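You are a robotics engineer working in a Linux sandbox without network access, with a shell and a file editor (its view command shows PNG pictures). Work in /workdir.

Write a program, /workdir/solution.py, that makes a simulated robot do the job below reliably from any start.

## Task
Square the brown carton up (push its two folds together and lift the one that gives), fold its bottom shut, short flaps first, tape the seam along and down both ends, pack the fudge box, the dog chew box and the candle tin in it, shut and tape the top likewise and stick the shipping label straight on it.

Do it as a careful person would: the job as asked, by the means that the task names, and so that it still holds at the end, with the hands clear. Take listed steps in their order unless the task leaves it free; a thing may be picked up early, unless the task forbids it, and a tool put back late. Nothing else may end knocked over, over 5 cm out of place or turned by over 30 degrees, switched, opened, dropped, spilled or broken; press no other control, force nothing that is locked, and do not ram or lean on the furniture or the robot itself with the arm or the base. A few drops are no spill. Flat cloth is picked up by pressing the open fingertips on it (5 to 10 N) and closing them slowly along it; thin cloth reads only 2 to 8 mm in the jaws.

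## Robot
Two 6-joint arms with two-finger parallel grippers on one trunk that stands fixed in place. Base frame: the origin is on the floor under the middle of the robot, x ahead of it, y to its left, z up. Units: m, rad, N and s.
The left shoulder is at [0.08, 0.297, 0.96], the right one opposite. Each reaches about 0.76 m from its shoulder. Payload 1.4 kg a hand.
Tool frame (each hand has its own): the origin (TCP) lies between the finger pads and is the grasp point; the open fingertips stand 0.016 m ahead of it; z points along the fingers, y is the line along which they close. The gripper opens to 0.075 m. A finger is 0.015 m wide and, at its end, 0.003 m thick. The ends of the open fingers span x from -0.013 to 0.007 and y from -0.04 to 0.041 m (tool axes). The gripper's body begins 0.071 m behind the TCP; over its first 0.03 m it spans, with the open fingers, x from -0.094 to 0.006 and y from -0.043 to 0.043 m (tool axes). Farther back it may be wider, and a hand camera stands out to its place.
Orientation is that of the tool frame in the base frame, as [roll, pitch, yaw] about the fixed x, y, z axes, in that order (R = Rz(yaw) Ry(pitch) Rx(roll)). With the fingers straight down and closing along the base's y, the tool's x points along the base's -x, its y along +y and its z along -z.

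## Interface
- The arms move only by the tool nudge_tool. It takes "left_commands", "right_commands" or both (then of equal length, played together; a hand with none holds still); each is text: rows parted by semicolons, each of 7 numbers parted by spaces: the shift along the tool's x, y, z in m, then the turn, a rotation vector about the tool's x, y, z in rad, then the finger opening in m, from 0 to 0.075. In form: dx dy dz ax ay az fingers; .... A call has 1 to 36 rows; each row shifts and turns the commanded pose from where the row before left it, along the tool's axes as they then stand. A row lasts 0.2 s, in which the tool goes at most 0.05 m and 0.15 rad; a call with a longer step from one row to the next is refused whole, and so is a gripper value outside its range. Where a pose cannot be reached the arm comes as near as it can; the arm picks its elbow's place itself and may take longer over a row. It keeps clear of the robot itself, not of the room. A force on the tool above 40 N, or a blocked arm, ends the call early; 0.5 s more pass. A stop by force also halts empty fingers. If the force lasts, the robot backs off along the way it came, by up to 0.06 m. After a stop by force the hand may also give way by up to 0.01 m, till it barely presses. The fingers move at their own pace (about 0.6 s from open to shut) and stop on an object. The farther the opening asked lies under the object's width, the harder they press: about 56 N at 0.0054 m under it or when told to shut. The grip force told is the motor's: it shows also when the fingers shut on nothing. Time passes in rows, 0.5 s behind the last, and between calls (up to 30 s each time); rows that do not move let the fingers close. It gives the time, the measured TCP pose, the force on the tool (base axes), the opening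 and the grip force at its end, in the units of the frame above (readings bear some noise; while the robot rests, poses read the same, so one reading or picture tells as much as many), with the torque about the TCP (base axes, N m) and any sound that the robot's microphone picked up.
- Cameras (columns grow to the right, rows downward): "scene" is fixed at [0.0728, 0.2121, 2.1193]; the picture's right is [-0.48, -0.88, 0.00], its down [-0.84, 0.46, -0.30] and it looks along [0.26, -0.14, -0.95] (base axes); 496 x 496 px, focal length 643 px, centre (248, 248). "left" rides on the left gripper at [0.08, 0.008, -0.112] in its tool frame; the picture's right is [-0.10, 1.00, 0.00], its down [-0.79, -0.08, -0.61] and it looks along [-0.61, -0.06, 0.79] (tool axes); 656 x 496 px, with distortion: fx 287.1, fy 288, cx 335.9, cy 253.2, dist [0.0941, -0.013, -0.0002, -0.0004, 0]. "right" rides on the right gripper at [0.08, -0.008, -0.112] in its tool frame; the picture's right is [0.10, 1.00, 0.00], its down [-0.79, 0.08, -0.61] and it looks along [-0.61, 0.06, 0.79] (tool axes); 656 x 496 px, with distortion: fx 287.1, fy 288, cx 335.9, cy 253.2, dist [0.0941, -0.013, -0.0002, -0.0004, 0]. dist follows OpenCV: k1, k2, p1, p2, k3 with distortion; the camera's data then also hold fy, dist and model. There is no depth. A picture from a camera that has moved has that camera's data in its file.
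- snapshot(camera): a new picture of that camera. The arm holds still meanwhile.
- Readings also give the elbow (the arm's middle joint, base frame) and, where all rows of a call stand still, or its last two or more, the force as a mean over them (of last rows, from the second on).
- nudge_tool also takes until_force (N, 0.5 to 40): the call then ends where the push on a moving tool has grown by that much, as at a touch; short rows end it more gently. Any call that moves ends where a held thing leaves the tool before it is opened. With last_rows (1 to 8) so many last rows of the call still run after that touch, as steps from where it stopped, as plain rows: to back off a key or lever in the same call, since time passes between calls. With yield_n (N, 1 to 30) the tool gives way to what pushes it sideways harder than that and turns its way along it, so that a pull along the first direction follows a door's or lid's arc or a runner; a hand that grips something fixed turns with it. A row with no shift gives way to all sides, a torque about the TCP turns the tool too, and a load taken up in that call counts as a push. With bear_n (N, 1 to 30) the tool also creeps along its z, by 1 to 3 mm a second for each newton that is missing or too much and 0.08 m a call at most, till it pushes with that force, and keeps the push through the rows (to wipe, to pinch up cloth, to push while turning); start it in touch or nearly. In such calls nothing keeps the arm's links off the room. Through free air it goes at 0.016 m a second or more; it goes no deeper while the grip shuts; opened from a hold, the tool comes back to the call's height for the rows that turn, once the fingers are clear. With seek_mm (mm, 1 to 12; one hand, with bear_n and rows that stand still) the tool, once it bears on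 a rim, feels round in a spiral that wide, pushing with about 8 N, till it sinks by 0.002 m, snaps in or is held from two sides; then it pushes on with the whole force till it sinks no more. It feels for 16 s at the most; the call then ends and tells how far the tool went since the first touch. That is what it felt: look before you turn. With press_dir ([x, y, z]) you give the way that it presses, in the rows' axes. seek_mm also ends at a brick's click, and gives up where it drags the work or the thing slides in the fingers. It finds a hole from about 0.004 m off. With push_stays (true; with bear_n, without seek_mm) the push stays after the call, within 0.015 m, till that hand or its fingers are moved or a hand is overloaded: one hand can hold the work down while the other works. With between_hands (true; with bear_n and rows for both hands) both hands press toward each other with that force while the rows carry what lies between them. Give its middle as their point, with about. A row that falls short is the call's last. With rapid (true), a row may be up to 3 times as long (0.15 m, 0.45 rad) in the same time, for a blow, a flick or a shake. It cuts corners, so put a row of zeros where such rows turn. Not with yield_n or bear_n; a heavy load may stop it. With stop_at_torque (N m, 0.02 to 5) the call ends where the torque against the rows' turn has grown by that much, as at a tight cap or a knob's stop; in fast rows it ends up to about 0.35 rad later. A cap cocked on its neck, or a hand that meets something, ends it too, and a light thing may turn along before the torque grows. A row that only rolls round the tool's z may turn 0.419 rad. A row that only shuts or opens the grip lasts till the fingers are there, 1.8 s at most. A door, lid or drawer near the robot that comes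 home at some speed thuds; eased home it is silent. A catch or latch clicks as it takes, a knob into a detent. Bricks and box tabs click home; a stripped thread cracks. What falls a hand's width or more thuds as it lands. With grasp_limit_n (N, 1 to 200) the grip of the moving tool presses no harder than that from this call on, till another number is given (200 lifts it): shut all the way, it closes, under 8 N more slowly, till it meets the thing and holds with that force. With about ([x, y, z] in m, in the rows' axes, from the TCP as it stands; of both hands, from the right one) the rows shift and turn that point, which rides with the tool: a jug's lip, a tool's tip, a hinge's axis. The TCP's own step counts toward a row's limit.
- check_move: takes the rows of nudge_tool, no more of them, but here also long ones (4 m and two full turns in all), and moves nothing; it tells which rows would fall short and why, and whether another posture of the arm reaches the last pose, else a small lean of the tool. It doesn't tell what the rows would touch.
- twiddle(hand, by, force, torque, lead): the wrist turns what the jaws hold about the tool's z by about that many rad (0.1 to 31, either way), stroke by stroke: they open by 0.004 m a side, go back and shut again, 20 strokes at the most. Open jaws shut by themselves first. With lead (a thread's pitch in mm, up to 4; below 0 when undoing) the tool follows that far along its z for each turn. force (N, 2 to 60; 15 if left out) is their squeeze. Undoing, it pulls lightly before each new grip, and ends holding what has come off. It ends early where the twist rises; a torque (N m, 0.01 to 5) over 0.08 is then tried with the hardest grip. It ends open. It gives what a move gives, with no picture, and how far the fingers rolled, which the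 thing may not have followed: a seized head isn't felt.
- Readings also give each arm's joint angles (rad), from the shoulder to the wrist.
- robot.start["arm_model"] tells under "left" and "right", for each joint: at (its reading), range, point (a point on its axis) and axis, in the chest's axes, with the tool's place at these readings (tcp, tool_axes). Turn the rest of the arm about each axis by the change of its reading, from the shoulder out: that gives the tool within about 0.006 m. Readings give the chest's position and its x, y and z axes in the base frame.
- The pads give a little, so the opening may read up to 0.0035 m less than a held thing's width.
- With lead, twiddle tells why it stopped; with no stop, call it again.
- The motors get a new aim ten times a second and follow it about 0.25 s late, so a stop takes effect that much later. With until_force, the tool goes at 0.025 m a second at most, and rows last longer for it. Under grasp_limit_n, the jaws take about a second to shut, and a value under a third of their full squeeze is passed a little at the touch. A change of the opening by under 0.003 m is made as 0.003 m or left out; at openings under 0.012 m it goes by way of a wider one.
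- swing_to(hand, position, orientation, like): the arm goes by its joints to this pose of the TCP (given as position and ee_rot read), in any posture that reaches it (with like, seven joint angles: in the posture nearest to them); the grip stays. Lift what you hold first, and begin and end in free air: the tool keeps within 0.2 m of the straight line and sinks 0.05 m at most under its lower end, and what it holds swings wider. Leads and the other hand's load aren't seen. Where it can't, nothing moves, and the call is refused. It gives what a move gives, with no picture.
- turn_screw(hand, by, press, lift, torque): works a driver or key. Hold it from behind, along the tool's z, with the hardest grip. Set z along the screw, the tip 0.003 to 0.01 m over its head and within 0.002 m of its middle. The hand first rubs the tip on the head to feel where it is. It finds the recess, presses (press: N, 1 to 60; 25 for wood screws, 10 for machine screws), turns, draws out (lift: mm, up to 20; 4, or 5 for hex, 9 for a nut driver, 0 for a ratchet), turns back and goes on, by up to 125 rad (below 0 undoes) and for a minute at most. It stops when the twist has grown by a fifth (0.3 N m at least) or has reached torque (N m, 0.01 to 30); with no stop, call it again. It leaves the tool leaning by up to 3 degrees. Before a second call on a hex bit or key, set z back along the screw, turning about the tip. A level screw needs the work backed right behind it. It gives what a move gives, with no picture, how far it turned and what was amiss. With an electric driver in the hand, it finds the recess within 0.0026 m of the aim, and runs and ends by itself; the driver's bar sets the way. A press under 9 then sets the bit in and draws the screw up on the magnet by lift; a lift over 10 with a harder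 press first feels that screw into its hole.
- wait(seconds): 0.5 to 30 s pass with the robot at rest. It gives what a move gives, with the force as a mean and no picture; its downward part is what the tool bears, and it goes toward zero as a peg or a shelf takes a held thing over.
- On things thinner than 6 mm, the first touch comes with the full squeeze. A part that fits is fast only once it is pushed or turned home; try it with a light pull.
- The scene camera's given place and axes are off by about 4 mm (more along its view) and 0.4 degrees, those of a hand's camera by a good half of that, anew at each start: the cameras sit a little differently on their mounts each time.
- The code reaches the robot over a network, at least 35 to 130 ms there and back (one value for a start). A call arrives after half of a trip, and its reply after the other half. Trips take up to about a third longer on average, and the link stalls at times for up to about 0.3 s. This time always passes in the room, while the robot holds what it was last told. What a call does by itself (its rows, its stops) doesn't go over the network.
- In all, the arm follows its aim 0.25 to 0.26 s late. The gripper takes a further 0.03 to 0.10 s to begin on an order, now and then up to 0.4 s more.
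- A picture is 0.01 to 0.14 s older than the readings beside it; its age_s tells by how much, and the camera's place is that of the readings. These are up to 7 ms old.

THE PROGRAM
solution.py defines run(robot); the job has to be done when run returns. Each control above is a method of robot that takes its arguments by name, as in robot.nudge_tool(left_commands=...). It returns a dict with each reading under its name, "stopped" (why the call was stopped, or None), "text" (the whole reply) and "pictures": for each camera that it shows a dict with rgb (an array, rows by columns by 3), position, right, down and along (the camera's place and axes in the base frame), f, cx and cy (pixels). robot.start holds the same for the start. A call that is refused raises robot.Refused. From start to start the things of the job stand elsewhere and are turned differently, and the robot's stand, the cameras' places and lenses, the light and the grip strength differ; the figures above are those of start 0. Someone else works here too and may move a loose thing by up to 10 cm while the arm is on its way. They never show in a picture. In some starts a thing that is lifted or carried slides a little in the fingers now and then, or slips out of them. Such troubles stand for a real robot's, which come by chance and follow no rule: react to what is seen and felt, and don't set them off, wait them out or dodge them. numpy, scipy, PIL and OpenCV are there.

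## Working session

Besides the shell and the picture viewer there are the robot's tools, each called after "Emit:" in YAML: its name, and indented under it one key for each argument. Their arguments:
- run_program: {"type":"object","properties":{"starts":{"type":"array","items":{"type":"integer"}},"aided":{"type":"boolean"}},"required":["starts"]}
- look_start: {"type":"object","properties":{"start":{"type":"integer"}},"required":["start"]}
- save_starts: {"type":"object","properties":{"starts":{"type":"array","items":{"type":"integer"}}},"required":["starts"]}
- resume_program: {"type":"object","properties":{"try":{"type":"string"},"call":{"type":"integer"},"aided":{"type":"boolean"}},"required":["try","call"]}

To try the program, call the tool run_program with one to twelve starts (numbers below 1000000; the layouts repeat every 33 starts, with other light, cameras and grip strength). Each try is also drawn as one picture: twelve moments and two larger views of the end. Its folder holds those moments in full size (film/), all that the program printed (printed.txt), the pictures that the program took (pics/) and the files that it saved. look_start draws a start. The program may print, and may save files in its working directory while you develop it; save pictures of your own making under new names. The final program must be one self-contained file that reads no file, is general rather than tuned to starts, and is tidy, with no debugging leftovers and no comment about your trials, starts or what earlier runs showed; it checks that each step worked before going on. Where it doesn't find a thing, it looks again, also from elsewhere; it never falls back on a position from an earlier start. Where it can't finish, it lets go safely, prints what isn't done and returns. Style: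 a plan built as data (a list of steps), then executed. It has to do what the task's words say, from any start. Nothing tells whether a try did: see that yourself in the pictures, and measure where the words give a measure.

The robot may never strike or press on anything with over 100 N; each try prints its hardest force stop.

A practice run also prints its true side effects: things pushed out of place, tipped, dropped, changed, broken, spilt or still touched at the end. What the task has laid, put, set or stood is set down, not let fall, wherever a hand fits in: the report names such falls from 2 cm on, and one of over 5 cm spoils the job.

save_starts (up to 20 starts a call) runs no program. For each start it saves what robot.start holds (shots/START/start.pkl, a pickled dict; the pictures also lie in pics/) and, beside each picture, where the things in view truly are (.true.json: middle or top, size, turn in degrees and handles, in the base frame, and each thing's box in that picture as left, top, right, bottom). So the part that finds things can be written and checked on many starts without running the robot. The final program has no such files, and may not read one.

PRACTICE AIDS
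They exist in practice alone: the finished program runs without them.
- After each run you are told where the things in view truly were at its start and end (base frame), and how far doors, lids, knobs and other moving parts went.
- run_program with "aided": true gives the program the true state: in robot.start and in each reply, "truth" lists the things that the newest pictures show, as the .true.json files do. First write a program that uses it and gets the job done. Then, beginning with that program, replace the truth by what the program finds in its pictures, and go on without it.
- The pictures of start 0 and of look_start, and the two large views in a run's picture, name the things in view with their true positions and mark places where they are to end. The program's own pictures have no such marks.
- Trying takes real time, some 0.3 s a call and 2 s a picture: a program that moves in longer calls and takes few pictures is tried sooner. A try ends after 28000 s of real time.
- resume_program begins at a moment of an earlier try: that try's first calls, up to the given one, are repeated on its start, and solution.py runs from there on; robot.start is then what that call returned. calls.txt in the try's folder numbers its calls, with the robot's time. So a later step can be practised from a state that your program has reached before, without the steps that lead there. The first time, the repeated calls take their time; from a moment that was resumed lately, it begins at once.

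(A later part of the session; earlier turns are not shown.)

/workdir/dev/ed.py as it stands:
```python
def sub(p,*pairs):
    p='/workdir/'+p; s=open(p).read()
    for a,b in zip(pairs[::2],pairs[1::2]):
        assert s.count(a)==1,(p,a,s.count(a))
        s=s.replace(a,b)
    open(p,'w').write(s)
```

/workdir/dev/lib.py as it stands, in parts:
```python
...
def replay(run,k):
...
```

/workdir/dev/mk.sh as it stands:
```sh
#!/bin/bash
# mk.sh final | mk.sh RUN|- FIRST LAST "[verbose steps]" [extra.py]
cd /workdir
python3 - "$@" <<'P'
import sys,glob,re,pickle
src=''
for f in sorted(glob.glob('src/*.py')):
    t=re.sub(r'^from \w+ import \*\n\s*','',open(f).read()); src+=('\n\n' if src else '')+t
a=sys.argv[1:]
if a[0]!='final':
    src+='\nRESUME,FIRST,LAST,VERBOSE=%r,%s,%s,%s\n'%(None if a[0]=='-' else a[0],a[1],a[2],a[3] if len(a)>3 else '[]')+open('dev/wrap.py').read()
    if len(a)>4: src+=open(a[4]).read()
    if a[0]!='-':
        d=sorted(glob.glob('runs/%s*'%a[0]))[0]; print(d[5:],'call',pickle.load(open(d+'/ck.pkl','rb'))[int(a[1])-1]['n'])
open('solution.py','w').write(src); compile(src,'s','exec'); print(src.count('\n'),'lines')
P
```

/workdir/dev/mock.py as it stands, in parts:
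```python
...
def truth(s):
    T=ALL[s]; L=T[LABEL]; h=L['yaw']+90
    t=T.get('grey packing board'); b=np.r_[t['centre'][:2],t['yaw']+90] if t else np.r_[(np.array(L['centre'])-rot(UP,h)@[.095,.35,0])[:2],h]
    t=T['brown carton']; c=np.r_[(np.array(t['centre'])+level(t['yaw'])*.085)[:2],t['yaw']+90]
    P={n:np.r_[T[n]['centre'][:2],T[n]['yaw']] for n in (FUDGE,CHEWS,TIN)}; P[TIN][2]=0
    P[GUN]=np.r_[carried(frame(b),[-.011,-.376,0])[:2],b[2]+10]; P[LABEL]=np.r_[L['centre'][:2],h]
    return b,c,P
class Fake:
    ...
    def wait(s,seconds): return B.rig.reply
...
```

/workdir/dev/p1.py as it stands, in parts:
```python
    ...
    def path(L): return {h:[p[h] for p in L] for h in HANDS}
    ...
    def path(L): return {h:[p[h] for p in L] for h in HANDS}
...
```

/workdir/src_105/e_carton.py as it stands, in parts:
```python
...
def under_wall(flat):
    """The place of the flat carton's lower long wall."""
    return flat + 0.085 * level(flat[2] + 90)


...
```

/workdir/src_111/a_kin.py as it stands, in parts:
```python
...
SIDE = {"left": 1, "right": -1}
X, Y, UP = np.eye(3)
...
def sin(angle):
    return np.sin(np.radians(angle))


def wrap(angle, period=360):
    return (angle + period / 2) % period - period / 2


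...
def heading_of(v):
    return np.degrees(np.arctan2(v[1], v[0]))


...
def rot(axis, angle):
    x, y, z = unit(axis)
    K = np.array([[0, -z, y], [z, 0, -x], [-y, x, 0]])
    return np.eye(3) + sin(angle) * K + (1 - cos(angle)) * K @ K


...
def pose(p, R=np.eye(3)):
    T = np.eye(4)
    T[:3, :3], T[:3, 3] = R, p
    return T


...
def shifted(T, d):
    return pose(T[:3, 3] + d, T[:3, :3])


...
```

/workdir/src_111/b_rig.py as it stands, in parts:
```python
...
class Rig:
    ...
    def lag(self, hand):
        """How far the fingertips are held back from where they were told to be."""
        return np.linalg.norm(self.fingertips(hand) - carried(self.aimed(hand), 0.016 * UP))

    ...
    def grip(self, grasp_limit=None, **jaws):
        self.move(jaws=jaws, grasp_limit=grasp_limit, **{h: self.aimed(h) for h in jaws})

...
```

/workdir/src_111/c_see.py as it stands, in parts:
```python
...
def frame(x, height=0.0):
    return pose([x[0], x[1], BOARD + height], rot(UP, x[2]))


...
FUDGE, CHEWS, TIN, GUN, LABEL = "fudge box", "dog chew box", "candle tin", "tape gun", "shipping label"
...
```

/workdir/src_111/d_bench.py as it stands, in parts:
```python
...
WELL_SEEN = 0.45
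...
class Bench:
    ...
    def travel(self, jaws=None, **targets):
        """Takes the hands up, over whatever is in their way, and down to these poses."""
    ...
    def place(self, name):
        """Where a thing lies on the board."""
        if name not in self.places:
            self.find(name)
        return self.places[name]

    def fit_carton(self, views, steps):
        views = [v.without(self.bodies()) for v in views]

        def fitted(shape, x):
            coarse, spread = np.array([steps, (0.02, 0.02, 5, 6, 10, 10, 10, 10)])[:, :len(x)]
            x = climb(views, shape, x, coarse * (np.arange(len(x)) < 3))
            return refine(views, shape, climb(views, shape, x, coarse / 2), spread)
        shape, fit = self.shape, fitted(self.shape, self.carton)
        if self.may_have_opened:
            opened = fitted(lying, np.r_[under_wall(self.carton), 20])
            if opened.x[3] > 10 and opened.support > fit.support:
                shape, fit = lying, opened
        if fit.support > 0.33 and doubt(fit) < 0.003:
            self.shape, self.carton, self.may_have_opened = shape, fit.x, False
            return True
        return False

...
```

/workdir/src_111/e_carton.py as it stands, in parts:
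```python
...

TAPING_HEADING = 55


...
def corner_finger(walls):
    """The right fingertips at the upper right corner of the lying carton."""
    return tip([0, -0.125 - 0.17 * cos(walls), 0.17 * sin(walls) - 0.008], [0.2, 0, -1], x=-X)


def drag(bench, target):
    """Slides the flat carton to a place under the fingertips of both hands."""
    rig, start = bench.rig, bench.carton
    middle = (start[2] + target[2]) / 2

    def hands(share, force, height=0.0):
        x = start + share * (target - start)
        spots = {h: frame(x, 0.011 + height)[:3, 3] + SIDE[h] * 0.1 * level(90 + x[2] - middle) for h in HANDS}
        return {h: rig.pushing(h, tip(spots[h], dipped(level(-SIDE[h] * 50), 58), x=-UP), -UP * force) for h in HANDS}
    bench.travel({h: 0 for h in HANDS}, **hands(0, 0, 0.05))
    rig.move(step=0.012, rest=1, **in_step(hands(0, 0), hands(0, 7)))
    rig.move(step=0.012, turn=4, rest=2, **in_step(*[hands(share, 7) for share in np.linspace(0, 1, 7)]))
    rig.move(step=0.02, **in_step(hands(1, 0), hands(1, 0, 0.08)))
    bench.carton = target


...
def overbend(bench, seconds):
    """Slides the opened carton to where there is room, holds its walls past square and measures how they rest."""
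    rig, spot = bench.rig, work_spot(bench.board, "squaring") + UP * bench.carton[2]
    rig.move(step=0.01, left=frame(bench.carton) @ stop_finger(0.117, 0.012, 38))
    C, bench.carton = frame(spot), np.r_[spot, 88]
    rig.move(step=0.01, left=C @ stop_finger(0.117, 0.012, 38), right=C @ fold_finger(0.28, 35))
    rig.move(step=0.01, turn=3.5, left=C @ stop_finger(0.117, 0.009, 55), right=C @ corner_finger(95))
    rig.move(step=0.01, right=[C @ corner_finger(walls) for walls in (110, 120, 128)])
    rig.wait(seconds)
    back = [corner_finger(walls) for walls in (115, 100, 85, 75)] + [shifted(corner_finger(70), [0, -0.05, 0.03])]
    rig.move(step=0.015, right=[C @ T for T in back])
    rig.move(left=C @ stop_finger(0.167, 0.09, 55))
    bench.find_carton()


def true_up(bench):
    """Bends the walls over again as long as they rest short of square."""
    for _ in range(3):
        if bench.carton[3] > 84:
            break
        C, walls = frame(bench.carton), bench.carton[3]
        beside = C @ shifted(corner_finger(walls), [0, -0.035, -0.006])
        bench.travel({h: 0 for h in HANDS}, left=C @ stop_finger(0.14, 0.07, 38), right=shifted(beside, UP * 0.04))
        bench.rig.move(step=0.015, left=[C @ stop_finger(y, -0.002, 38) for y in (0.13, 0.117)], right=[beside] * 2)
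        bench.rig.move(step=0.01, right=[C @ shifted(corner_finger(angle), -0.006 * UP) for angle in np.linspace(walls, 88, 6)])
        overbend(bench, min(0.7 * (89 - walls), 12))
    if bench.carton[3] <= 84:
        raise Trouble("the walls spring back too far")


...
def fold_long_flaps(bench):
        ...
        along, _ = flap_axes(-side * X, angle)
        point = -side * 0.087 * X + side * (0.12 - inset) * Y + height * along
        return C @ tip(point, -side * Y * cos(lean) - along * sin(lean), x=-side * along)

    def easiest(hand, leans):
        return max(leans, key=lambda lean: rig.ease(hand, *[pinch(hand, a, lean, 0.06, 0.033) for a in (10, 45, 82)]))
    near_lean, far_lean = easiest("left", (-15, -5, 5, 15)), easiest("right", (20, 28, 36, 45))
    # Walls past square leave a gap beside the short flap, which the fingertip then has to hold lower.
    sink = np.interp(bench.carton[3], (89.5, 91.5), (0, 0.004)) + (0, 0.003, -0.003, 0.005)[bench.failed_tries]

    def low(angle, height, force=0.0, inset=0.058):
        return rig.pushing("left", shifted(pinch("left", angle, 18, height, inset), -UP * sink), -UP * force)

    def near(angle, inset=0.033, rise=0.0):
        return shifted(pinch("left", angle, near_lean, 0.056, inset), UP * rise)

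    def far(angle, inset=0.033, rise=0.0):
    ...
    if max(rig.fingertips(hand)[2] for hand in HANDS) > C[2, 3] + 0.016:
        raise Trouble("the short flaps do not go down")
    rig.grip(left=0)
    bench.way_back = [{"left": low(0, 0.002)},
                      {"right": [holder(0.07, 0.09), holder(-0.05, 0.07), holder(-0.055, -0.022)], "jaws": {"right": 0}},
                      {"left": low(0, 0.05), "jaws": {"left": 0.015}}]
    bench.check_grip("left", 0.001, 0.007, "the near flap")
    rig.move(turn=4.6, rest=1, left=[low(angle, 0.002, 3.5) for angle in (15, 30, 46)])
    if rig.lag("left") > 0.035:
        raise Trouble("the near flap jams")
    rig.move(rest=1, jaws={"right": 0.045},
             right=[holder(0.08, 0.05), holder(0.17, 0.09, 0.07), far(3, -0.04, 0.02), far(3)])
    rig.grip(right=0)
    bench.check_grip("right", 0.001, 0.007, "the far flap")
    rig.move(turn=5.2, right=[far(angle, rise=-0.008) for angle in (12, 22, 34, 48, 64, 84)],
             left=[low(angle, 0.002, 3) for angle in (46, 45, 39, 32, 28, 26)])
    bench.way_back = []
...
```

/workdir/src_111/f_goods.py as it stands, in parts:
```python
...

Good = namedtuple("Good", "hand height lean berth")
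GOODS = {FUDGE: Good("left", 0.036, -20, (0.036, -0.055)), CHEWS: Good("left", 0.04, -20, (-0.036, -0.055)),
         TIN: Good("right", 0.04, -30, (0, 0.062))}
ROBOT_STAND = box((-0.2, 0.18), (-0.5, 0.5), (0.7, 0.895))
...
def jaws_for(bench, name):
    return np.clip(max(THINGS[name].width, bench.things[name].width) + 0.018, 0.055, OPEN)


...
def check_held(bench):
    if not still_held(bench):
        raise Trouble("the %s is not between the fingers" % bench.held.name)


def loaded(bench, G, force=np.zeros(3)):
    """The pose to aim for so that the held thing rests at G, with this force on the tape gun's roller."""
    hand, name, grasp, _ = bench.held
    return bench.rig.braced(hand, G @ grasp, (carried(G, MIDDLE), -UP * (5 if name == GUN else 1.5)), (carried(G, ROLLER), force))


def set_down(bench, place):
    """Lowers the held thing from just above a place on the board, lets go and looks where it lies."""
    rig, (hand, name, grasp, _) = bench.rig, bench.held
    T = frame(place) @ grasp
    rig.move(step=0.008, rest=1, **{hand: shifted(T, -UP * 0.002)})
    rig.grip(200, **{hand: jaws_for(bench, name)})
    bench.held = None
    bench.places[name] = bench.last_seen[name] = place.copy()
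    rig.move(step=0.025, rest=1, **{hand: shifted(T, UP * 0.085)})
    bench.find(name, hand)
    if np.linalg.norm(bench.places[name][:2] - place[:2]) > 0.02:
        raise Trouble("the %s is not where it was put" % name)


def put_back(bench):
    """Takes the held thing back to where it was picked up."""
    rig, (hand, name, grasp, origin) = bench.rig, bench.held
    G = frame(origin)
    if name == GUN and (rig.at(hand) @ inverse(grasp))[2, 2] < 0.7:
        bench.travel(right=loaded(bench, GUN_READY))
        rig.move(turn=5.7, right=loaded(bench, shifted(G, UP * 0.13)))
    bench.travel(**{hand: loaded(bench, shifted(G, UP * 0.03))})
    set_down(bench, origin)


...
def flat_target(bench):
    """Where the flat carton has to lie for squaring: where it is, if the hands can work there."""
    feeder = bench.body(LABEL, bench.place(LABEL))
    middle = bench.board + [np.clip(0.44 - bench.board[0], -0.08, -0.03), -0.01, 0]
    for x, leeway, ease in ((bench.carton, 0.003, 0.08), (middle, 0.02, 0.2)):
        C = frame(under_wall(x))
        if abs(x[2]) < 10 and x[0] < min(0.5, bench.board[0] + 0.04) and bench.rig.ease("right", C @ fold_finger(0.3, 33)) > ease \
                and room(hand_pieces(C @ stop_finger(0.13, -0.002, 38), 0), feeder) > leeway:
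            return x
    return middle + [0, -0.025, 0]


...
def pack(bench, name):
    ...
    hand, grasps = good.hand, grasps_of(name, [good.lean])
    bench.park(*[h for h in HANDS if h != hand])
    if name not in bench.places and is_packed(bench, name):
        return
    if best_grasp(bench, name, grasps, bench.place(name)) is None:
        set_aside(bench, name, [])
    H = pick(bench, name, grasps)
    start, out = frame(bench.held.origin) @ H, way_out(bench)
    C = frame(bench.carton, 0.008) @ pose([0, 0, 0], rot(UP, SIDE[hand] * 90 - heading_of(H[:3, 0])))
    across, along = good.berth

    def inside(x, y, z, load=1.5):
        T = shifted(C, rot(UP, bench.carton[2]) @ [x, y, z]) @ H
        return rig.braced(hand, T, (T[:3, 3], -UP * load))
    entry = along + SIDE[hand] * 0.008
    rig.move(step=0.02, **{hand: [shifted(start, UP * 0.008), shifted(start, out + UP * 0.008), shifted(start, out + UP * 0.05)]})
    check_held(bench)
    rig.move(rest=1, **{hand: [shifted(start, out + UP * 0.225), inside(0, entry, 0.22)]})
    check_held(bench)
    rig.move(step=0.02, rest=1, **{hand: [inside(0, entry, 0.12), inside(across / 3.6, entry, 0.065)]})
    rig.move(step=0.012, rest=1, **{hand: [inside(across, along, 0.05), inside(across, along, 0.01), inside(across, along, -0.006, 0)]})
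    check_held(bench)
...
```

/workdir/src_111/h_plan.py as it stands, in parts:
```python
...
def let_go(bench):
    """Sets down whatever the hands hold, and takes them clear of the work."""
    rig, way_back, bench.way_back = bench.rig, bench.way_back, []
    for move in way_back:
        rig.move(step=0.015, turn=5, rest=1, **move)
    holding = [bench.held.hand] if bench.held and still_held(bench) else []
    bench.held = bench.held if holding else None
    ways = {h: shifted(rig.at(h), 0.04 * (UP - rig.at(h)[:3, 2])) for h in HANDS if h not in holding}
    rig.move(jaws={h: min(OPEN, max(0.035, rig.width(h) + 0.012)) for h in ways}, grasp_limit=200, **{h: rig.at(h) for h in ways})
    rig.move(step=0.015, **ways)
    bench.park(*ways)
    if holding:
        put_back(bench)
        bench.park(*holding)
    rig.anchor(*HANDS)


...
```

```bash
cd /workdir; python3 - <<'P'
import sys; sys.path.insert(0,'dev')
from ed import sub
sub('src/e_carton.py',
'''    """Slides the flat carton to a place under the fingertips of both hands."""
    rig, start = bench.rig, bench.carton
    middle = (start[2] + target[2]) / 2

    def hands(share, force, height=0.0):
        x = start + share * (target - start)
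''','''    """Slides the flat carton to a place under the fingertips of both hands, which lead it in a turn."""
    rig, start = bench.rig, bench.carton
    turn = target[2] - start[2]
    end = target + UP * 12 * np.sign(turn) * (abs(turn) > ASKEW)
    middle = (start[2] + target[2]) / 2

    def hands(share, force, height=0.0):
        x = start + share * (end - start)
''',
'''TAPING_HEADING = 55
''','''TAPING_HEADING, ASKEW = 55, 7
''',
'''    back = [corner_finger(walls) for walls in (115, 100, 85, 75)] + [shifted(corner_finger(70), [0, -0.05, 0.03])]
''','''    back = [corner_finger(walls) for walls in (115, 100, 90)]
    back += [shifted(corner_finger(85), 0.03 * UP), shifted(corner_finger(70), [0, -0.05, 0.04])]
''',
'''        overbend(bench, min(0.7 * (89 - walls), 12))''','''        overbend(bench, np.interp(walls, (40, 76, 84), (12, 5, 1.5)))''',
'''(89.5, 91.5), (0, 0.004))''','''(89.5, 91.5), (0, 0.003))''',
'''    if rig.lag("left") > 0.035:''','''    if rig.lag("left") > 0.045:''')
sub('src/f_goods.py',
'''if abs(x[2]) < 10 and''','''if abs(x[2]) <= ASKEW and''',
'''Good = namedtuple("Good", "hand height lean berth")
GOODS = {FUDGE: Good("left", 0.036, -20, (0.036, -0.055)), CHEWS: Good("left", 0.04, -20, (-0.036, -0.055)),
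         TIN: Good("right", 0.04, -30, (0, 0.062))}''','''# Lean is that of the fingers on the thing; with a tilt the hand keeps off the wall beside the thing's berth.
Good = namedtuple("Good", "hand height lean berth tilt")
GOODS = {FUDGE: Good("left", 0.036, -20, (0.047, -0.055), -9),
         CHEWS: Good("left", 0.04, -20, (-0.036, -0.055), 0),
         TIN: Good("right", 0.04, -30, (0, 0.062), 0)}''',
'''    rig.grip(200, **{hand: jaws_for(bench, name)})
    bench.held = None
    bench.places[name] = bench.last_seen[name] = place.copy()
''','''    bench.held = None
    bench.places[name] = bench.last_seen[name] = place.copy()
    rig.grip(200, **{hand: jaws_for(bench, name)})
''',
'''    bench.travel(**{hand: loaded(bench, shifted(G, UP * 0.03))})
''','''    bench.travel(**{hand: loaded(bench, shifted(G, UP * 0.03))})
    check_held(bench)
''',
'''    C = frame(bench.carton, 0.008) @ pose([0, 0, 0], rot(UP, SIDE[hand] * 90 - heading_of(H[:3, 0])))
    across, along = good.berth

    def inside(x, y, z, load=1.5):
        T = shifted(C, rot(UP, bench.carton[2]) @ [x, y, z]) @ H
''','''    C = frame(bench.carton, 0.008 + 0.026 * abs(sin(good.tilt)))
    R = rot(Y, good.tilt) @ rot(UP, SIDE[hand] * 90 - heading_of(H[:3, 0]))
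    across, along = good.berth

    def inside(x, y, z, load=1.5):
        T = C @ pose([x, y, z], R) @ H
''')
sub('src/h_plan.py','''    holding = [bench.held.hand] if''','''    rig.wait(1.5)
    holding = [bench.held.hand] if''')
sub('src/d_bench.py','''        shape, fit = self.shape, fitted(self.shape, self.carton)
        if self.may_have_opened:
            opened = fitted(lying, np.r_[under_wall(self.carton), 20])
            if opened.x[3] > 10 and opened.support > fit.support:
                shape, fit = lying, opened
''','''        shape, fit = self.shape, fitted(self.shape, self.carton)
        others = [np.r_[under_wall(self.carton), 20]] if self.may_have_opened else []
        others += [np.r_[self.carton[:3], walls] for walls in (25, 55) if shape is lying and fit.support < WELL_SEEN]
        for x in others:
            opened = fitted(lying, x)
            if opened.x[3] > 10 and opened.support > fit.support:
                shape, fit = lying, opened
''')
P
sed -n 1,60p dev/lib.py; cd dev; python3 - <<'P'
from mock import *
print([round(wrap(truth(s)[1][2],180)) for s in range(33)])
P
```

```text
import sys; sys.path.insert(0,'/workdir/src')
from h_plan import *
import pickle,glob,time
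np.set_printoptions(precision=1,suppress=True,linewidth=170)
S0=pickle.load(open('/workdir/shots/0/start.pkl','rb')); MODEL={h:Arm(S0,h) for h in HANDS}
def reading(r,h): return pose(r[h+'_position'],Rotation.from_euler('xyz',r[h+'_ee_rot']).as_matrix())
def joints(r,h): return MODEL[h].ik(reading(r,h),np.array(r[h+'_joint angles'])[JOINTS],slack=.35)[0]
def camera_of(f): return {'l':'left','r':'right','s':'scene'}[f.split('/')[-1][2]]
def mask(v,cam,r,ARM=MODEL):
    for h in HANDS:
        q=joints(r,h); P=hand_pieces(ARM[h].fk(q),r[h+'_width'])
        v.free=v.without(P[:3] if h==cam else P+link_pieces(ARM[h],q)).free
    if cam!='scene': v.free[335:]=0
def draw(v,rgb,shape,x,scale=1):
    im=cv2.undistort(rgb['rgb'],v.K,np.array(rgb.get('dist',np.zeros(5))))[...,::-1].copy(); im[v.free==0]//=2
    for c,pieces in shape(x).items():
        mix,n,d,hit=edges(v,c,pieces,3); uv=mix@v.project(np.vstack(pieces))
        for p,k,e in zip(uv,hit,d): cv2.circle(im,tuple(int(round(a)) for a in p),1,(0,255,0) if k and abs(e)<1.5 else (255,0,255),-1)
    return cv2.resize(im,None,fx=scale,fy=scale,interpolation=cv2.INTER_AREA)
def tile(ims,cols,name='a'):
    h=max(i.shape[0] for i in ims); w=max(i.shape[1] for i in ims); ims=[np.pad(i,((0,h-i.shape[0]),(0,w-i.shape[1]),(0,0))) for i in ims]
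    ims+=[ims[0]*0]*(-len(ims)%cols); cv2.imwrite('/workdir/v/%s.png'%name,np.vstack([np.hstack(ims[i:i+cols]) for i in range(0,len(ims),cols)]))
def calibrated(s):
    SG,c,b,cal,C,B,grey=pickle.load(open('/tmp/sg%d.pkl'%s,'rb')); return cal,C,B,grey
def loadview(f,cal,grey):
    d=pickle.load(open(f,'rb')); cam=camera_of(f); v=View(d['pic'],grey.get(cam))
    v.place=cal.place(cam,v.place,None if cam=='scene' else joints(d['last'],cam)); mask(v,cam,d['last'],cal.arm); v.pic=d['pic']; v.truth={t['name']:t for t in d['truth'] or []}; v.last=d['last']; v.cam=cam
    return v
class NoRobot:
    start=S0; n=0
def replay(run,k):
    D=sorted(glob.glob("/workdir/runs/%s*"%run))[0]; L=pickle.load(open(D+'/looks.pkl','rb'))[k]; d=L['state']; b=Bench(NoRobot())
    def arms(X):
        out={h:Arm.__new__(Arm) for h in X}
        for h in X: vars(out[h]).update(X[h],low=MODEL[h].low,high=MODEL[h].high)
        return out
    b.rig.model,b.rig.arm=arms(d['model']),arms(d['arm']); b.calibration=Calibration(b.rig.model); b.calibration.arm=arms(d['carm']); b.calibration.mount=d['mount']
    vars(b.rig).update(d['rig']); vars(b).update(d['bench']); b.shape={'flat':FLAT,'lying':lying}.get(d['shape']) or Standing(d['shape']); V=[]
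    for m in L['views']:
        pic=dict(m['pic'],rgb=cv2.imread('%s/%03d%s.png'%(D,m['n'],m['cam'][0]))[...,::-1].copy())
        v=b.develop(Shot(m['cam'],View(pic,b.grey[m['cam']]),m['joints'],m['widths'])); v.pic=pic; V.append(v)
    b.truth=d['truth']; b.G=d['G']
    return b,V,L
def show(b,V,shape=None,x=None,scale=.7,cols=3):
    return [draw(v.without(b.bodies()) if shape is None else v,v.pic,shape or b.shape,b.carton if x is None else x,scale) for v in V]
def checkpoint(run,k):
    D=sorted(glob.glob("/workdir/runs/%s*"%run),key=len)[0]; d=pickle.load(open(D+'/ck.pkl','rb'))[k]; b=Bench(NoRobot())
    def arms(X):
        out={h:Arm.__new__(Arm) for h in X}
        for h in X: vars(out[h]).update(X[h],low=MODEL[h].low,high=MODEL[h].high)
        return out
    b.rig.model,b.rig.arm=arms(d['model']),arms(d['arm']); b.calibration=Calibration(b.rig.model); b.calibration.arm=arms(d['carm']); b.calibration.mount=d['mount']
    vars(b.rig).update(d['rig']); vars(b).update(d['bench']); b.shape={'flat':FLAT,'lying':lying}.get(d['shape']) or Standing(d['shape']); b.truth=d['truth']
    return b
def dry(b,show=True):
    """moves only update the goal; prints joint rows"""
    def move(step=0.04, turn=7.8, jaws=None, rest=0, grasp_limit=None, **paths):
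        r=b.rig; r.opening.update(jaws or {}); rows=r.trace({h: p if isinstance(p, list) else [p] for h, p in paths.items()}, step, turn)
        for h in rows:
            if show is True or show==h:
[1, -4, 3, 1, 1, 1, 0, 0, 12, 1, 0, 0, 1, -1, 0, 0, 1, 4, 1, 5, 0, 0, 1, 0, -5, 0, -1, 1, 0, 1, 1, 87, 0]
```

```bash
cd /workdir; python3 - <<'P'
import sys; sys.path.insert(0,'dev')
from ed import sub
sub('src/e_carton.py',
'''    """Slides the flat carton to a place under the fingertips of both hands, which lead it in a turn."""
    rig, start = bench.rig, bench.carton
    turn = target[2] - start[2]
    end = target + UP * 12 * np.sign(turn) * (abs(turn) > ASKEW)
    middle = (start[2] + target[2]) / 2

    def hands(share, force, height=0.0):
        x = start + share * (end - start)
''','''    """Slides the flat carton to a place under the fingertips of both hands, which have to lead it by 2 cm."""
    rig, start = bench.rig, bench.carton
    way = (target - start) * (1 + 0.02 / np.linalg.norm((target - start) * [1, 1, 0.00175]))
    middle = (start[2] + target[2]) / 2

    def hands(share, force, height=0.0):
        x = start + share * way
''',
'''TAPING_HEADING, ASKEW = 55, 7
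''','''TAPING_HEADING = 55
''')
sub('src/f_goods.py','''if abs(x[2]) <= ASKEW and''','''if abs(x[2]) < 7 and''')
P
cd dev; cat > t75.py <<'P'
from lib import *
b,V,L=replay('111_start196',19); t0=time.time(); print(b.carton, b.fit_carton(V,L['arg'][0]), b.carton*[1000,1000,1,1], time.time()-t0)
P
python3 t75.py; (timeout 500 python3 mock.py "[31,8,1,24,7,16]" 15 True | cut -c1-1500 | grep -o "^[0-9]* b.*\] \|TROUBLE.*\|drag: [^|]*\|pack: [^|]*\|overbend: [^|]*" | cut -c1-150)
```

```text
[ 0.5 -0.2 18.7 88. ] True [ 351.5 -113.    30.6   33. ] 0.3049278259277344
31 b [ 449 -168] calls 197 rows 1832 pics 70 t7 ['dog 30', 'can 36', 'drag', 'tap 9'] 
8 b [ 447 -142] calls 191 rows 1826 pics 67 t7 ['can 35', 'drag', 'tap 9'] 
1 b [500  10] calls 191 rows 1810 pics 67 t6 ['can 86', 'drag', 'tap 26'] 
24 b [453 -41] calls 198 rows 1820 pics 70 t9 ['can 351', 'drag', 'tap 9', 'fud 29'] 
7 b [550 -40] calls 198 rows 1836 pics 70 t8 ['fud 50', 'can 39', 'drag', 'tap 9'] 
16 b [399 -52] calls 187 rows 1750 pics 64 t8 ['dog 158', 'tap 9'] 
```

```bash
cd /workdir; cp -r src src_112; dev/mk.sh - 0 99 "['all']"
```

```text
1969 lines
```

Emit:
run_program:
  starts: [196,163,114,156,177,168,206,200,181,186,188,194]
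  aided: true

```text
start 196: the program ran to its end; ended at 922 s after 464 calls; force stops 0; side effects: none; picture: runs/112_start196/film.png
truly, at the start (base frame, m): brown carton middle [0.387, -0.117, 0.75], turned -3.0 degrees; fudge box middle [0.278, 0.158, 0.766], turned 84.0 degrees; brown carton inside top [0.384, -0.162, 0.836], turned -3.0 degrees; dog chew box middle [0.41, 0.121, 0.768], turned -179.0 degrees; candle tin middle [0.316, -0.434, 0.768], turned -89.0 degrees; shipping label middle [0.541, 0.183, 0.823], turned -89.0 degrees; brown carton left bottom flap middle [0.347, -0.205, 0.757], turned to 0.0 degrees (shut 90.0, open 0.0); brown carton front bottom flap middle [0.382, -0.211, 0.75], turned to 0.0 degrees (shut 90.0, open 0.0); brown carton left wall middle [0.352, -0.115, 0.757], turned to 2.0 degrees (shut 90.0, open 0.0); grey packing board middle [0.449, -0.168, 0.744], turned -89.0 degrees; brown carton left top flap middle [0.357, -0.025, 0.757], turned to 0.0 degrees (shut 90.0, open 0.0); brown carton front top flap middle [0.392, -0.023, 0.75], turned to 0.0 degrees (shut 90.0, open 0.0); brown carton back bottom flap middle [0.551, -0.221, 0.76], turned to 0.0 degrees (shut 90.0, open 0.0); brown carton back wall middle [0.557, -0.127, 0.76], turned to 178.0 degrees (shut 90.0, open 0.0); brown carton back top flap middle [0.562, -0.033, 0.76], turned to 0.0 degrees (shut 90.0, open 0.0); brown carton right top flap middle [0.597, -0.039, 0.753], turned to -0.0 degrees (shut 90.0, open 0.0)
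truly, at the end (base frame, m): brown carton middle [0.486, -0.039, 0.8], turned -37.0 degrees; shipping label middle [0.461, -0.08, 0.853], turned -126.0 degrees; red tape gun middle [0.441, -0.543, 0.777], turned 11.0 degrees; brown carton back top flap middle [0.41, -0.145, 0.851], turned to 90.0 degrees (shut 90.0, open 0.0); brown carton back wall middle [0.384, -0.18, 0.8], turned to 90.7 degrees (shut 90.0, open 0.0); brown carton right top flap middle [0.498, -0.157, 0.847], turned to 89.8 degrees (shut 90.0, open 0.0); brown carton left top flap middle [0.372, -0.062, 0.847], turned to 89.8 degrees (shut 90.0, open 0.0); brown carton right wall middle [0.533, -0.182, 0.8], turned to 89.3 degrees (shut 90.0, open 0.0)
truly, parts that move: brown carton left bottom flap turns from 90 (shut) to 0 (open) degrees: 0 at the start, 0 to 112.9 on the way, 89.7 at the end; brown carton front bottom flap turns from 90 (shut) to 0 (open) degrees: 0 at the start, -1.3 to 90.3 on the way, 90 at the end; brown carton left wall turns from 90 (shut) to 0 (open) degrees: 2 at the start, 2 to 131.5 on the way, 89.3 at the end; brown carton left top flap turns from 90 (shut) to 0 (open) degrees: 0 at the start, 0 to 111.2 on the way, 89.8 at the end; brown carton front top flap turns from 90 (shut) to 0 (open) degrees: 0 at the start, -4.1 to 90.3 on the way, 89.9 at the end; brown carton back bottom flap turns from 90 (shut) to 0 (open) degrees: 0 at the start, -7.5 to 90.3 on the way, 90 at the end; brown carton back wall turns from 90 (shut) to 0 (open) degrees: 178 at the start, 48.5 to 178 on the way, 90.7 at the end; brown carton back top flap turns from 90 (shut) to 0 (open) degrees: 0 at the start, -1.9 to 90.3 on the way, 90 at the end
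The carton is packed, taped and labelled.

start 163: the program ran to its end; ended at 858 s after 427 calls; force stops 0; side effects: none; picture: runs/112_start163/film.png
truly, at the start (base frame, m): brown carton middle [0.387, -0.117, 0.75], turned -3.0 degrees; fudge box middle [0.278, 0.158, 0.766], turned 84.0 degrees; brown carton inside top [0.384, -0.162, 0.836], turned -3.0 degrees; dog chew box middle [0.41, 0.121, 0.768], turned -179.0 degrees; candle tin middle [0.316, -0.434, 0.768], turned -89.0 degrees; shipping label middle [0.541, 0.183, 0.823], turned -89.0 degrees; brown carton left bottom flap middle [0.347, -0.205, 0.757], turned to 0.0 degrees (shut 90.0, open 0.0); brown carton front bottom flap middle [0.382, -0.211, 0.75], turned to 0.0 degrees (shut 90.0, open 0.0); brown carton left wall middle [0.352, -0.115, 0.757], turned to 2.0 degrees (shut 90.0, open 0.0); grey packing board middle [0.449, -0.168, 0.744], turned -89.0 degrees; brown carton left top flap middle [0.357, -0.025, 0.757], turned to 0.0 degrees (shut 90.0, open 0.0); brown carton front top flap middle [0.392, -0.023, 0.75], turned to 0.0 degrees (shut 90.0, open 0.0); brown carton back bottom flap middle [0.551, -0.221, 0.76], turned to 0.0 degrees (shut 90.0, open 0.0); brown carton back wall middle [0.557, -0.127, 0.76], turned to 178.0 degrees (shut 90.0, open 0.0); brown carton back top flap middle [0.562, -0.033, 0.76], turned to 0.0 degrees (shut 90.0, open 0.0); brown carton right top flap middle [0.597, -0.039, 0.753], turned to -0.0 degrees (shut 90.0, open 0.0)
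truly, at the end (base frame, m): brown carton middle [0.486, -0.037, 0.8], turned -37.0 degrees; shipping label middle [0.462, -0.08, 0.853], turned -127.0 degrees; red tape gun middle [0.44, -0.547, 0.777], turned 11.0 degrees; brown carton back top flap middle [0.409, -0.142, 0.851], turned to 90.1 degrees (shut 90.0, open 0.0); brown carton back wall middle [0.382, -0.176, 0.8], turned to 90.7 degrees (shut 90.0, open 0.0); brown carton right top flap middle [0.497, -0.154, 0.847], turned to 89.9 degrees (shut 90.0, open 0.0)
truly, parts that move: brown carton left bottom flap turns from 90 (shut) to 0 (open) degrees: 0 at the start, 0 to 112.1 on the way, 89.7 at the end; brown carton front bottom flap turns from 90 (shut) to 0 (open) degrees: 0 at the start, 0 to 90.3 on the way, 90 at the end; brown carton left wall turns from 90 (shut) to 0 (open) degrees: 2 at the start, 2 to 132.4 on the way, 89.3 at the end; brown carton left top flap turns from 90 (shut) to 0 (open) degrees: 0 at the start, 0 to 111.6 on the way, 89.8 at the end; brown carton front top flap turns from 90 (shut) to 0 (open) degrees: 0 at the start, -3.5 to 90.3 on the way, 90.1 at the end; brown carton back bottom flap turns from 90 (shut) to 0 (open) degrees: 0 at the start, -8.4 to 90.3 on the way, 90 at the end; brown carton back wall turns from 90 (shut) to 0 (open) degrees: 178 at the start, 47.6 to 178 on the way, 90.7 at the end; brown carton back top flap turns from 90 (shut) to 0 (open) degrees: 0 at the start, -1.5 to 90.3 on the way, 90.1 at the end
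The carton is packed, taped and labelled.

start 114: the program ran to its end; ended at 825 s after 412 calls; force stops 0; side effects: none; picture: runs/112_start114/film.png
truly, at the start (base frame, m): brown carton middle [0.523, -0.06, 0.75], turned -90.0 degrees; fudge box middle [0.409, 0.185, 0.766], turned -86.0 degrees; brown carton inside top [0.478, -0.06, 0.836], turned -90.0 degrees; dog chew box middle [0.504, 0.185, 0.768], turned -92.0 degrees; candle tin middle [0.412, -0.41, 0.768], turned -90.0 degrees; shipping label middle [0.644, 0.205, 0.823], turned -90.0 degrees; brown carton front bottom flap middle [0.429, -0.06, 0.75], turned to 0.0 degrees (shut 90.0, open 0.0); brown carton left bottom flap middle [0.433, -0.025, 0.757], turned to 0.0 degrees (shut 90.0, open 0.0); brown carton back bottom flap middle [0.428, -0.23, 0.76], turned to 0.0 degrees (shut 90.0, open 0.0); brown carton left wall middle [0.523, -0.025, 0.757], turned to 2.0 degrees (shut 90.0, open 0.0); brown carton back wall middle [0.522, -0.23, 0.76], turned to 178.0 degrees (shut 90.0, open 0.0); grey packing board middle [0.548, -0.145, 0.744], turned -90.0 degrees; brown carton left top flap middle [0.613, -0.025, 0.757], turned to 0.0 degrees (shut 90.0, open 0.0); brown carton front top flap middle [0.617, -0.06, 0.75], turned to 0.0 degrees (shut 90.0, open 0.0); brown carton back top flap middle [0.616, -0.23, 0.76], turned to 0.0 degrees (shut 90.0, open 0.0)
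truly, at the end (base frame, m): brown carton middle [0.509, -0.037, 0.8], turned -37.0 degrees; shipping label middle [0.481, -0.077, 0.853], turned -127.0 degrees; brown carton back wall middle [0.406, -0.176, 0.8], turned to 90.7 degrees (shut 90.0, open 0.0); brown carton back top flap middle [0.432, -0.142, 0.851], turned to 90.1 degrees (shut 90.0, open 0.0); red tape gun middle [0.536, -0.525, 0.777], turned 10.0 degrees; brown carton right top flap middle [0.52, -0.154, 0.847], turned to 89.9 degrees (shut 90.0, open 0.0)
truly, parts that move: brown carton front bottom flap turns from 90 (shut) to 0 (open) degrees: 0 at the start, -2.3 to 90.3 on the way, 90 at the end; brown carton left bottom flap turns from 90 (shut) to 0 (open) degrees: 0 at the start, 0 to 110.1 on the way, 89.7 at the end; brown carton back bottom flap turns from 90 (shut) to 0 (open) degrees: 0 at the start, -7.7 to 90.3 on the way, 90 at the end; brown carton left wall turns from 90 (shut) to 0 (open) degrees: 2 at the start, 2 to 131.6 on the way, 89.3 at the end; brown carton back wall turns from 90 (shut) to 0 (open) degrees: 178 at the start, 48.4 to 178 on the way, 90.7 at the end; brown carton left top flap turns from 90 (shut) to 0 (open) degrees: 0 at the start, 0 to 110 on the way, 89.9 at the end; brown carton front top flap turns from 90 (shut) to 0 (open) degrees: 0 at the start, -13 to 90.3 on the way, 90.2 at the end; brown carton back top flap turns from 90 (shut) to 0 (open) degrees: 0 at the start, -1 to 90.3 on the way, 90.1 at the end
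The carton is packed, taped and labelled.

start 156: the program ran to its end; ended at 863 s after 423 calls; force stops 0; side effects: none; picture: runs/112_start156/film.png
truly, at the start (base frame, m): brown carton middle [0.526, 0.042, 0.75], turned -95.0 degrees; fudge box middle [0.302, 0.251, 0.766], turned -171.0 degrees; brown carton inside top [0.482, 0.045, 0.836], turned -95.0 degrees; dog chew box middle [0.432, 0.309, 0.768], turned -156.0 degrees; candle tin middle [0.285, 0.007, 0.768], turned 33.0 degrees; shipping label middle [0.542, 0.311, 0.823], turned -89.0 degrees; brown carton back bottom flap middle [0.418, -0.12, 0.76], turned to 0.0 degrees (shut 90.0, open 0.0); brown carton front bottom flap middle [0.433, 0.05, 0.75], turned to 0.0 degrees (shut 90.0, open 0.0); grey packing board middle [0.453, -0.041, 0.744], turned -89.0 degrees; brown carton right bottom flap middle [0.419, -0.155, 0.753], turned to -0.0 degrees (shut 90.0, open 0.0); brown carton left bottom flap middle [0.44, 0.084, 0.757], turned to 0.0 degrees (shut 90.0, open 0.0); label feeder middle [0.568, 0.311, 0.785], turned -89.0 degrees; brown carton back wall middle [0.512, -0.128, 0.76], turned to 178.0 degrees (shut 90.0, open 0.0); brown carton left wall middle [0.529, 0.077, 0.757], turned to 2.0 degrees (shut 90.0, open 0.0); brown carton back top flap middle [0.605, -0.136, 0.76], turned to 0.0 degrees (shut 90.0, open 0.0); brown carton front top flap middle [0.62, 0.034, 0.75], turned to 0.0 degrees (shut 90.0, open 0.0)
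truly, at the end (base frame, m): brown carton middle [0.485, -0.04, 0.8], turned -37.0 degrees; shipping label middle [0.457, -0.083, 0.853], turned -127.0 degrees; red tape gun middle [0.45, -0.42, 0.777], turned 11.0 degrees; brown carton back top flap middle [0.408, -0.146, 0.851], turned to 90.2 degrees (shut 90.0, open 0.0); brown carton back wall middle [0.383, -0.18, 0.8], turned to 90.7 degrees (shut 90.0, open 0.0); brown carton right top flap middle [0.497, -0.157, 0.847], turned to 89.9 degrees (shut 90.0, open 0.0); label feeder middle [0.569, 0.311, 0.785], turned -89.0 degrees; brown carton left top flap middle [0.371, -0.063, 0.847], turned to 89.9 degrees (shut 90.0, open 0.0); brown carton right wall middle [0.531, -0.183, 0.8], turned to 89.3 degrees (shut 90.0, open 0.0)
truly, parts that move: brown carton back bottom flap turns from 90 (shut) to 0 (open) degrees: 0 at the start, -8 to 90.3 on the way, 90 at the end; brown carton front bottom flap turns from 90 (shut) to 0 (open) degrees: 0 at the start, 0 to 90.3 on the way, 90 at the end; brown carton right bottom flap turns from 90 (shut) to 0 (open) degrees: -0 at the start, -0 to 116.9 on the way, 89.7 at the end; brown carton left bottom flap turns from 90 (shut) to 0 (open) degrees: 0 at the start, 0 to 111.2 on the way, 89.7 at the end; brown carton back wall turns from 90 (shut) to 0 (open) degrees: 178 at the start, 45 to 178 on the way, 90.7 at the end; brown carton left wall turns from 90 (shut) to 0 (open) degrees: 2 at the start, 2 to 135 on the way, 89.3 at the end; brown carton back top flap turns from 90 (shut) to 0 (open) degrees: 0 at the start, -1 to 90.3 on the way, 90.2 at the end; brown carton front top flap turns from 90 (shut) to 0 (open) degrees: 0 at the start, -12.1 to 90.3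 on the way, 90.2 at the end
The carton is packed, taped and labelled.

start 177: the program ran to its end; ended at 853 s after 435 calls; force stops 0; side effects: none; picture: runs/112_start177/film.png
truly, at the start (base frame, m): brown carton middle [0.524, -0.083, 0.75], turned -89.0 degrees; fudge box middle [0.391, 0.12, 0.766], turned -80.0 degrees; brown carton inside top [0.479, -0.084, 0.836], turned -89.0 degrees; dog chew box middle [0.523, 0.186, 0.768], turned 40.0 degrees; candle tin middle [0.419, -0.435, 0.768], turned -89.0 degrees; shipping label middle [0.64, 0.183, 0.823], turned -89.0 degrees; brown carton front bottom flap middle [0.43, -0.085, 0.75], turned to 0.0 degrees (shut 90.0, open 0.0); brown carton left bottom flap middle [0.433, -0.049, 0.757], turned to 0.0 degrees (shut 90.0, open 0.0); brown carton back bottom flap middle [0.432, -0.254, 0.76], turned to 0.0 degrees (shut 90.0, open 0.0); brown carton left wall middle [0.523, -0.048, 0.757], turned to 2.0 degrees (shut 90.0, open 0.0); brown carton back wall middle [0.526, -0.253, 0.76], turned to 178.0 degrees (shut 90.0, open 0.0); grey packing board middle [0.55, -0.168, 0.744], turned -89.0 degrees; brown carton left top flap middle [0.613, -0.047, 0.757], turned to 0.0 degrees (shut 90.0, open 0.0); brown carton front top flap middle [0.618, -0.082, 0.75], turned to 0.0 degrees (shut 90.0, open 0.0); brown carton back top flap middle [0.62, -0.252, 0.76], turned to 0.0 degrees (shut 90.0, open 0.0)
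truly, at the end (base frame, m): brown carton middle [0.513, -0.041, 0.8], turned -38.0 degrees; shipping label middle [0.485, -0.079, 0.853], turned -127.0 degrees; brown carton back wall middle [0.408, -0.179, 0.8], turned to 90.3 degrees (shut 90.0, open 0.0); brown carton back top flap middle [0.434, -0.145, 0.851], turned to 90.2 degrees (shut 90.0, open 0.0); red tape gun middle [0.54, -0.547, 0.777], turned 11.0 degrees; brown carton right top flap middle [0.523, -0.158, 0.847], turned to 89.9 degrees (shut 90.0, open 0.0)
truly, parts that move: brown carton front bottom flap turns from 90 (shut) to 0 (open) degrees: 0 at the start, -1.2 to 90.3 on the way, 90 at the end; brown carton left bottom flap turns from 90 (shut) to 0 (open) degrees: 0 at the start, 0 to 111.9 on the way, 89.7 at the end; brown carton back bottom flap turns from 90 (shut) to 0 (open) degrees: 0 at the start, -7.7 to 90.3 on the way, 90 at the end; brown carton left wall turns from 90 (shut) to 0 (open) degrees: 2 at the start, 2 to 132.4 on the way, 89.7 at the end; brown carton back wall turns from 90 (shut) to 0 (open) degrees: 178 at the start, 47.6 to 178 on the way, 90.3 at the end; brown carton left top flap turns from 90 (shut) to 0 (open) degrees: 0 at the start, 0 to 110.2 on the way, 89.9 at the end; brown carton front top flap turns from 90 (shut) to 0 (open) degrees: 0 at the start, -13 to 90.3 on the way, 90.2 at the end; brown carton back top flap turns from 90 (shut) to 0 (open) degrees: 0 at the start, -1 to 90.3 on the way, 90.2 at the end
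The carton is packed, taped and labelled.

start 168: the program ran to its end; ended at 679 s after 361 calls; force stops 0; side effects: none; picture: runs/112_start168/film.png
truly, at the start (base frame, m): brown carton middle [0.376, 0.009, 0.75], turned -89.0 degrees; fudge box middle [0.256, 0.251, 0.766], turned -85.0 degrees; brown carton inside top [0.332, 0.008, 0.836], turned -89.0 degrees; dog chew box middle [0.384, 0.221, 0.768], turned 47.0 degrees; candle tin middle [0.275, -0.343, 0.768], turned -89.0 degrees; shipping label middle [0.49, 0.277, 0.823], turned -89.0 degrees; brown carton back bottom flap middle [0.287, -0.163, 0.76], turned to 0.0 degrees (shut 90.0, open 0.0); brown carton back wall middle [0.38, -0.161, 0.76], turned to 178.0 degrees (shut 90.0, open 0.0); grey packing board middle [0.403, -0.075, 0.744], turned -89.0 degrees; brown carton front bottom flap middle [0.283, 0.007, 0.75], turned to 0.0 degrees (shut 90.0, open 0.0); brown carton left bottom flap middle [0.286, 0.042, 0.757], turned to 0.0 degrees (shut 90.0, open 0.0); brown carton left wall middle [0.376, 0.044, 0.757], turned to 2.0 degrees (shut 90.0, open 0.0); brown carton back top flap middle [0.474, -0.159, 0.76], turned to 0.0 degrees (shut 90.0, open 0.0); label feeder middle [0.516, 0.277, 0.785], turned -89.0 degrees; brown carton front top flap middle [0.47, 0.011, 0.75], turned to 0.0 degrees (shut 90.0, open 0.0); brown carton left top flap middle [0.465, 0.046, 0.757], turned to 0.0 degrees (shut 90.0, open 0.0)
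truly, at the end (base frame, m): brown carton middle [0.468, -0.035, 0.8], turned -37.0 degrees; fudge box middle [0.486, -0.104, 0.773], turned -36.0 degrees; dog chew box middle [0.437, -0.161, 0.775], turned -36.0 degrees; shipping label middle [0.49, 0.277, 0.823], turned -89.0 degrees; brown carton left top flap middle [0.354, -0.058, 0.849], turned to 87.7 degrees (shut 90.0, open 0.0); brown carton front top flap middle [0.448, -0.062, 0.877], turned to 52.4 degrees (shut 90.0, open 0.0); brown carton back top flap middle [0.386, -0.147, 0.877], turned to 52.6 degrees (shut 90.0, open 0.0); brown carton left wall middle [0.319, -0.032, 0.8], turned to 89.6 degrees (shut 90.0, open 0.0); brown carton right top flap middle [0.48, -0.152, 0.849], turned to 87.7 degrees (shut 90.0, open 0.0); brown carton right wall middle [0.514, -0.178, 0.8], turned to 89.6 degrees (shut 90.0, open 0.0); brown carton back wall middle [0.365, -0.175, 0.8], turned to 90.4 degrees (shut 90.0, open 0.0); brown carton left bottom flap middle [0.354, -0.058, 0.753], turned to 89.7 degrees (shut 90.0, open 0.0); red tape gun middle [0.422, -0.562, 0.774], turned 93.0 degrees; grey packing board middle [0.404, -0.076, 0.744], turned -89.0 degrees; brown carton front bottom flap middle [0.443, -0.07, 0.75], turned to 90.0 degrees (shut 90.0, open 0.0); label feeder middle [0.516, 0.277, 0.785], turned -89.0 degrees
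truly, parts that move: brown carton back bottom flap turns from 90 (shut) to 0 (open) degrees: 0 at the start, -7.8 to 90.3 on the way, 90 at the end; brown carton back wall turns from 90 (shut) to 0 (open) degrees: 178 at the start, 47.6 to 178 on the way, 90.4 at the end; brown carton front bottom flap turns from 90 (shut) to 0 (open) degrees: 0 at the start, -0.5 to 90.3 on the way, 90 at the end; brown carton left bottom flap turns from 90 (shut) to 0 (open) degrees: 0 at the start, 0 to 110.3 on the way, 89.7 at the end; brown carton left wall turns from 90 (shut) to 0 (open) degrees: 2 at the start, 2 to 132.4 on the way, 89.6 at the end; brown carton back top flap turns from 90 (shut) to 0 (open) degrees: 0 at the start, -0.5 to 90.3 on the way, 52.6 at the end; brown carton front top flap turns from 90 (shut) to 0 (open) degrees: 0 at the start, -3.9 to 90.3 on the way, 52.4 at the end; brown carton left top flap turns from 90 (shut) to 0 (open) degrees: 0 at the start, 0 to 111.2 on the way, 87.7 at the end
Stopped, since the hand has no room at the tape gun. Not done: tape the top; put the tape gun back; peel the label off; lay it on the carton; press it on; clear the hands.

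start 206: the program ran to its end; ended at 832 s after 406 calls; force stops 0; side effects: none; picture: runs/112_start206/film.png
truly, at the start (base frame, m): brown carton middle [0.396, -0.039, 0.75], turned -78.0 degrees; fudge box middle [0.289, 0.183, 0.766], turned -113.0 degrees; brown carton inside top [0.353, -0.048, 0.836], turned -78.0 degrees; dog chew box middle [0.428, 0.235, 0.768], turned 55.0 degrees; candle tin middle [0.312, -0.407, 0.768], turned -90.0 degrees; shipping label middle [0.541, 0.208, 0.823], turned -90.0 degrees; brown carton left bottom flap middle [0.301, -0.023, 0.757], turned to 0.0 degrees (shut 90.0, open 0.0); brown carton front bottom flap middle [0.304, -0.059, 0.75], turned to 0.0 degrees (shut 90.0, open 0.0); brown carton left wall middle [0.389, -0.005, 0.757], turned to 2.0 degrees (shut 90.0, open 0.0); brown carton back bottom flap middle [0.34, -0.225, 0.76], turned to 0.0 degrees (shut 90.0, open 0.0); brown carton back wall middle [0.432, -0.205, 0.76], turned to 178.0 degrees (shut 90.0, open 0.0); grey packing board middle [0.447, -0.142, 0.744], turned -90.0 degrees; brown carton left top flap middle [0.477, 0.014, 0.757], turned to 0.0 degrees (shut 90.0, open 0.0); brown carton front top flap middle [0.488, -0.02, 0.75], turned to 0.0 degrees (shut 90.0, open 0.0); brown carton back top flap middle [0.523, -0.186, 0.76], turned to 0.0 degrees (shut 90.0, open 0.0); label feeder middle [0.567, 0.208, 0.785], turned -90.0 degrees
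truly, at the end (base frame, m): brown carton middle [0.484, -0.038, 0.8], turned -38.0 degrees; shipping label middle [0.458, -0.079, 0.853], turned -127.0 degrees; red tape gun middle [0.441, -0.523, 0.777], turned 11.0 degrees; brown carton back top flap middle [0.408, -0.144, 0.851], turned to 90.1 degrees (shut 90.0, open 0.0); brown carton back wall middle [0.382, -0.178, 0.8], turned to 91.6 degrees (shut 90.0, open 0.0); brown carton right top flap middle [0.495, -0.157, 0.847], turned to 89.9 degrees (shut 90.0, open 0.0)
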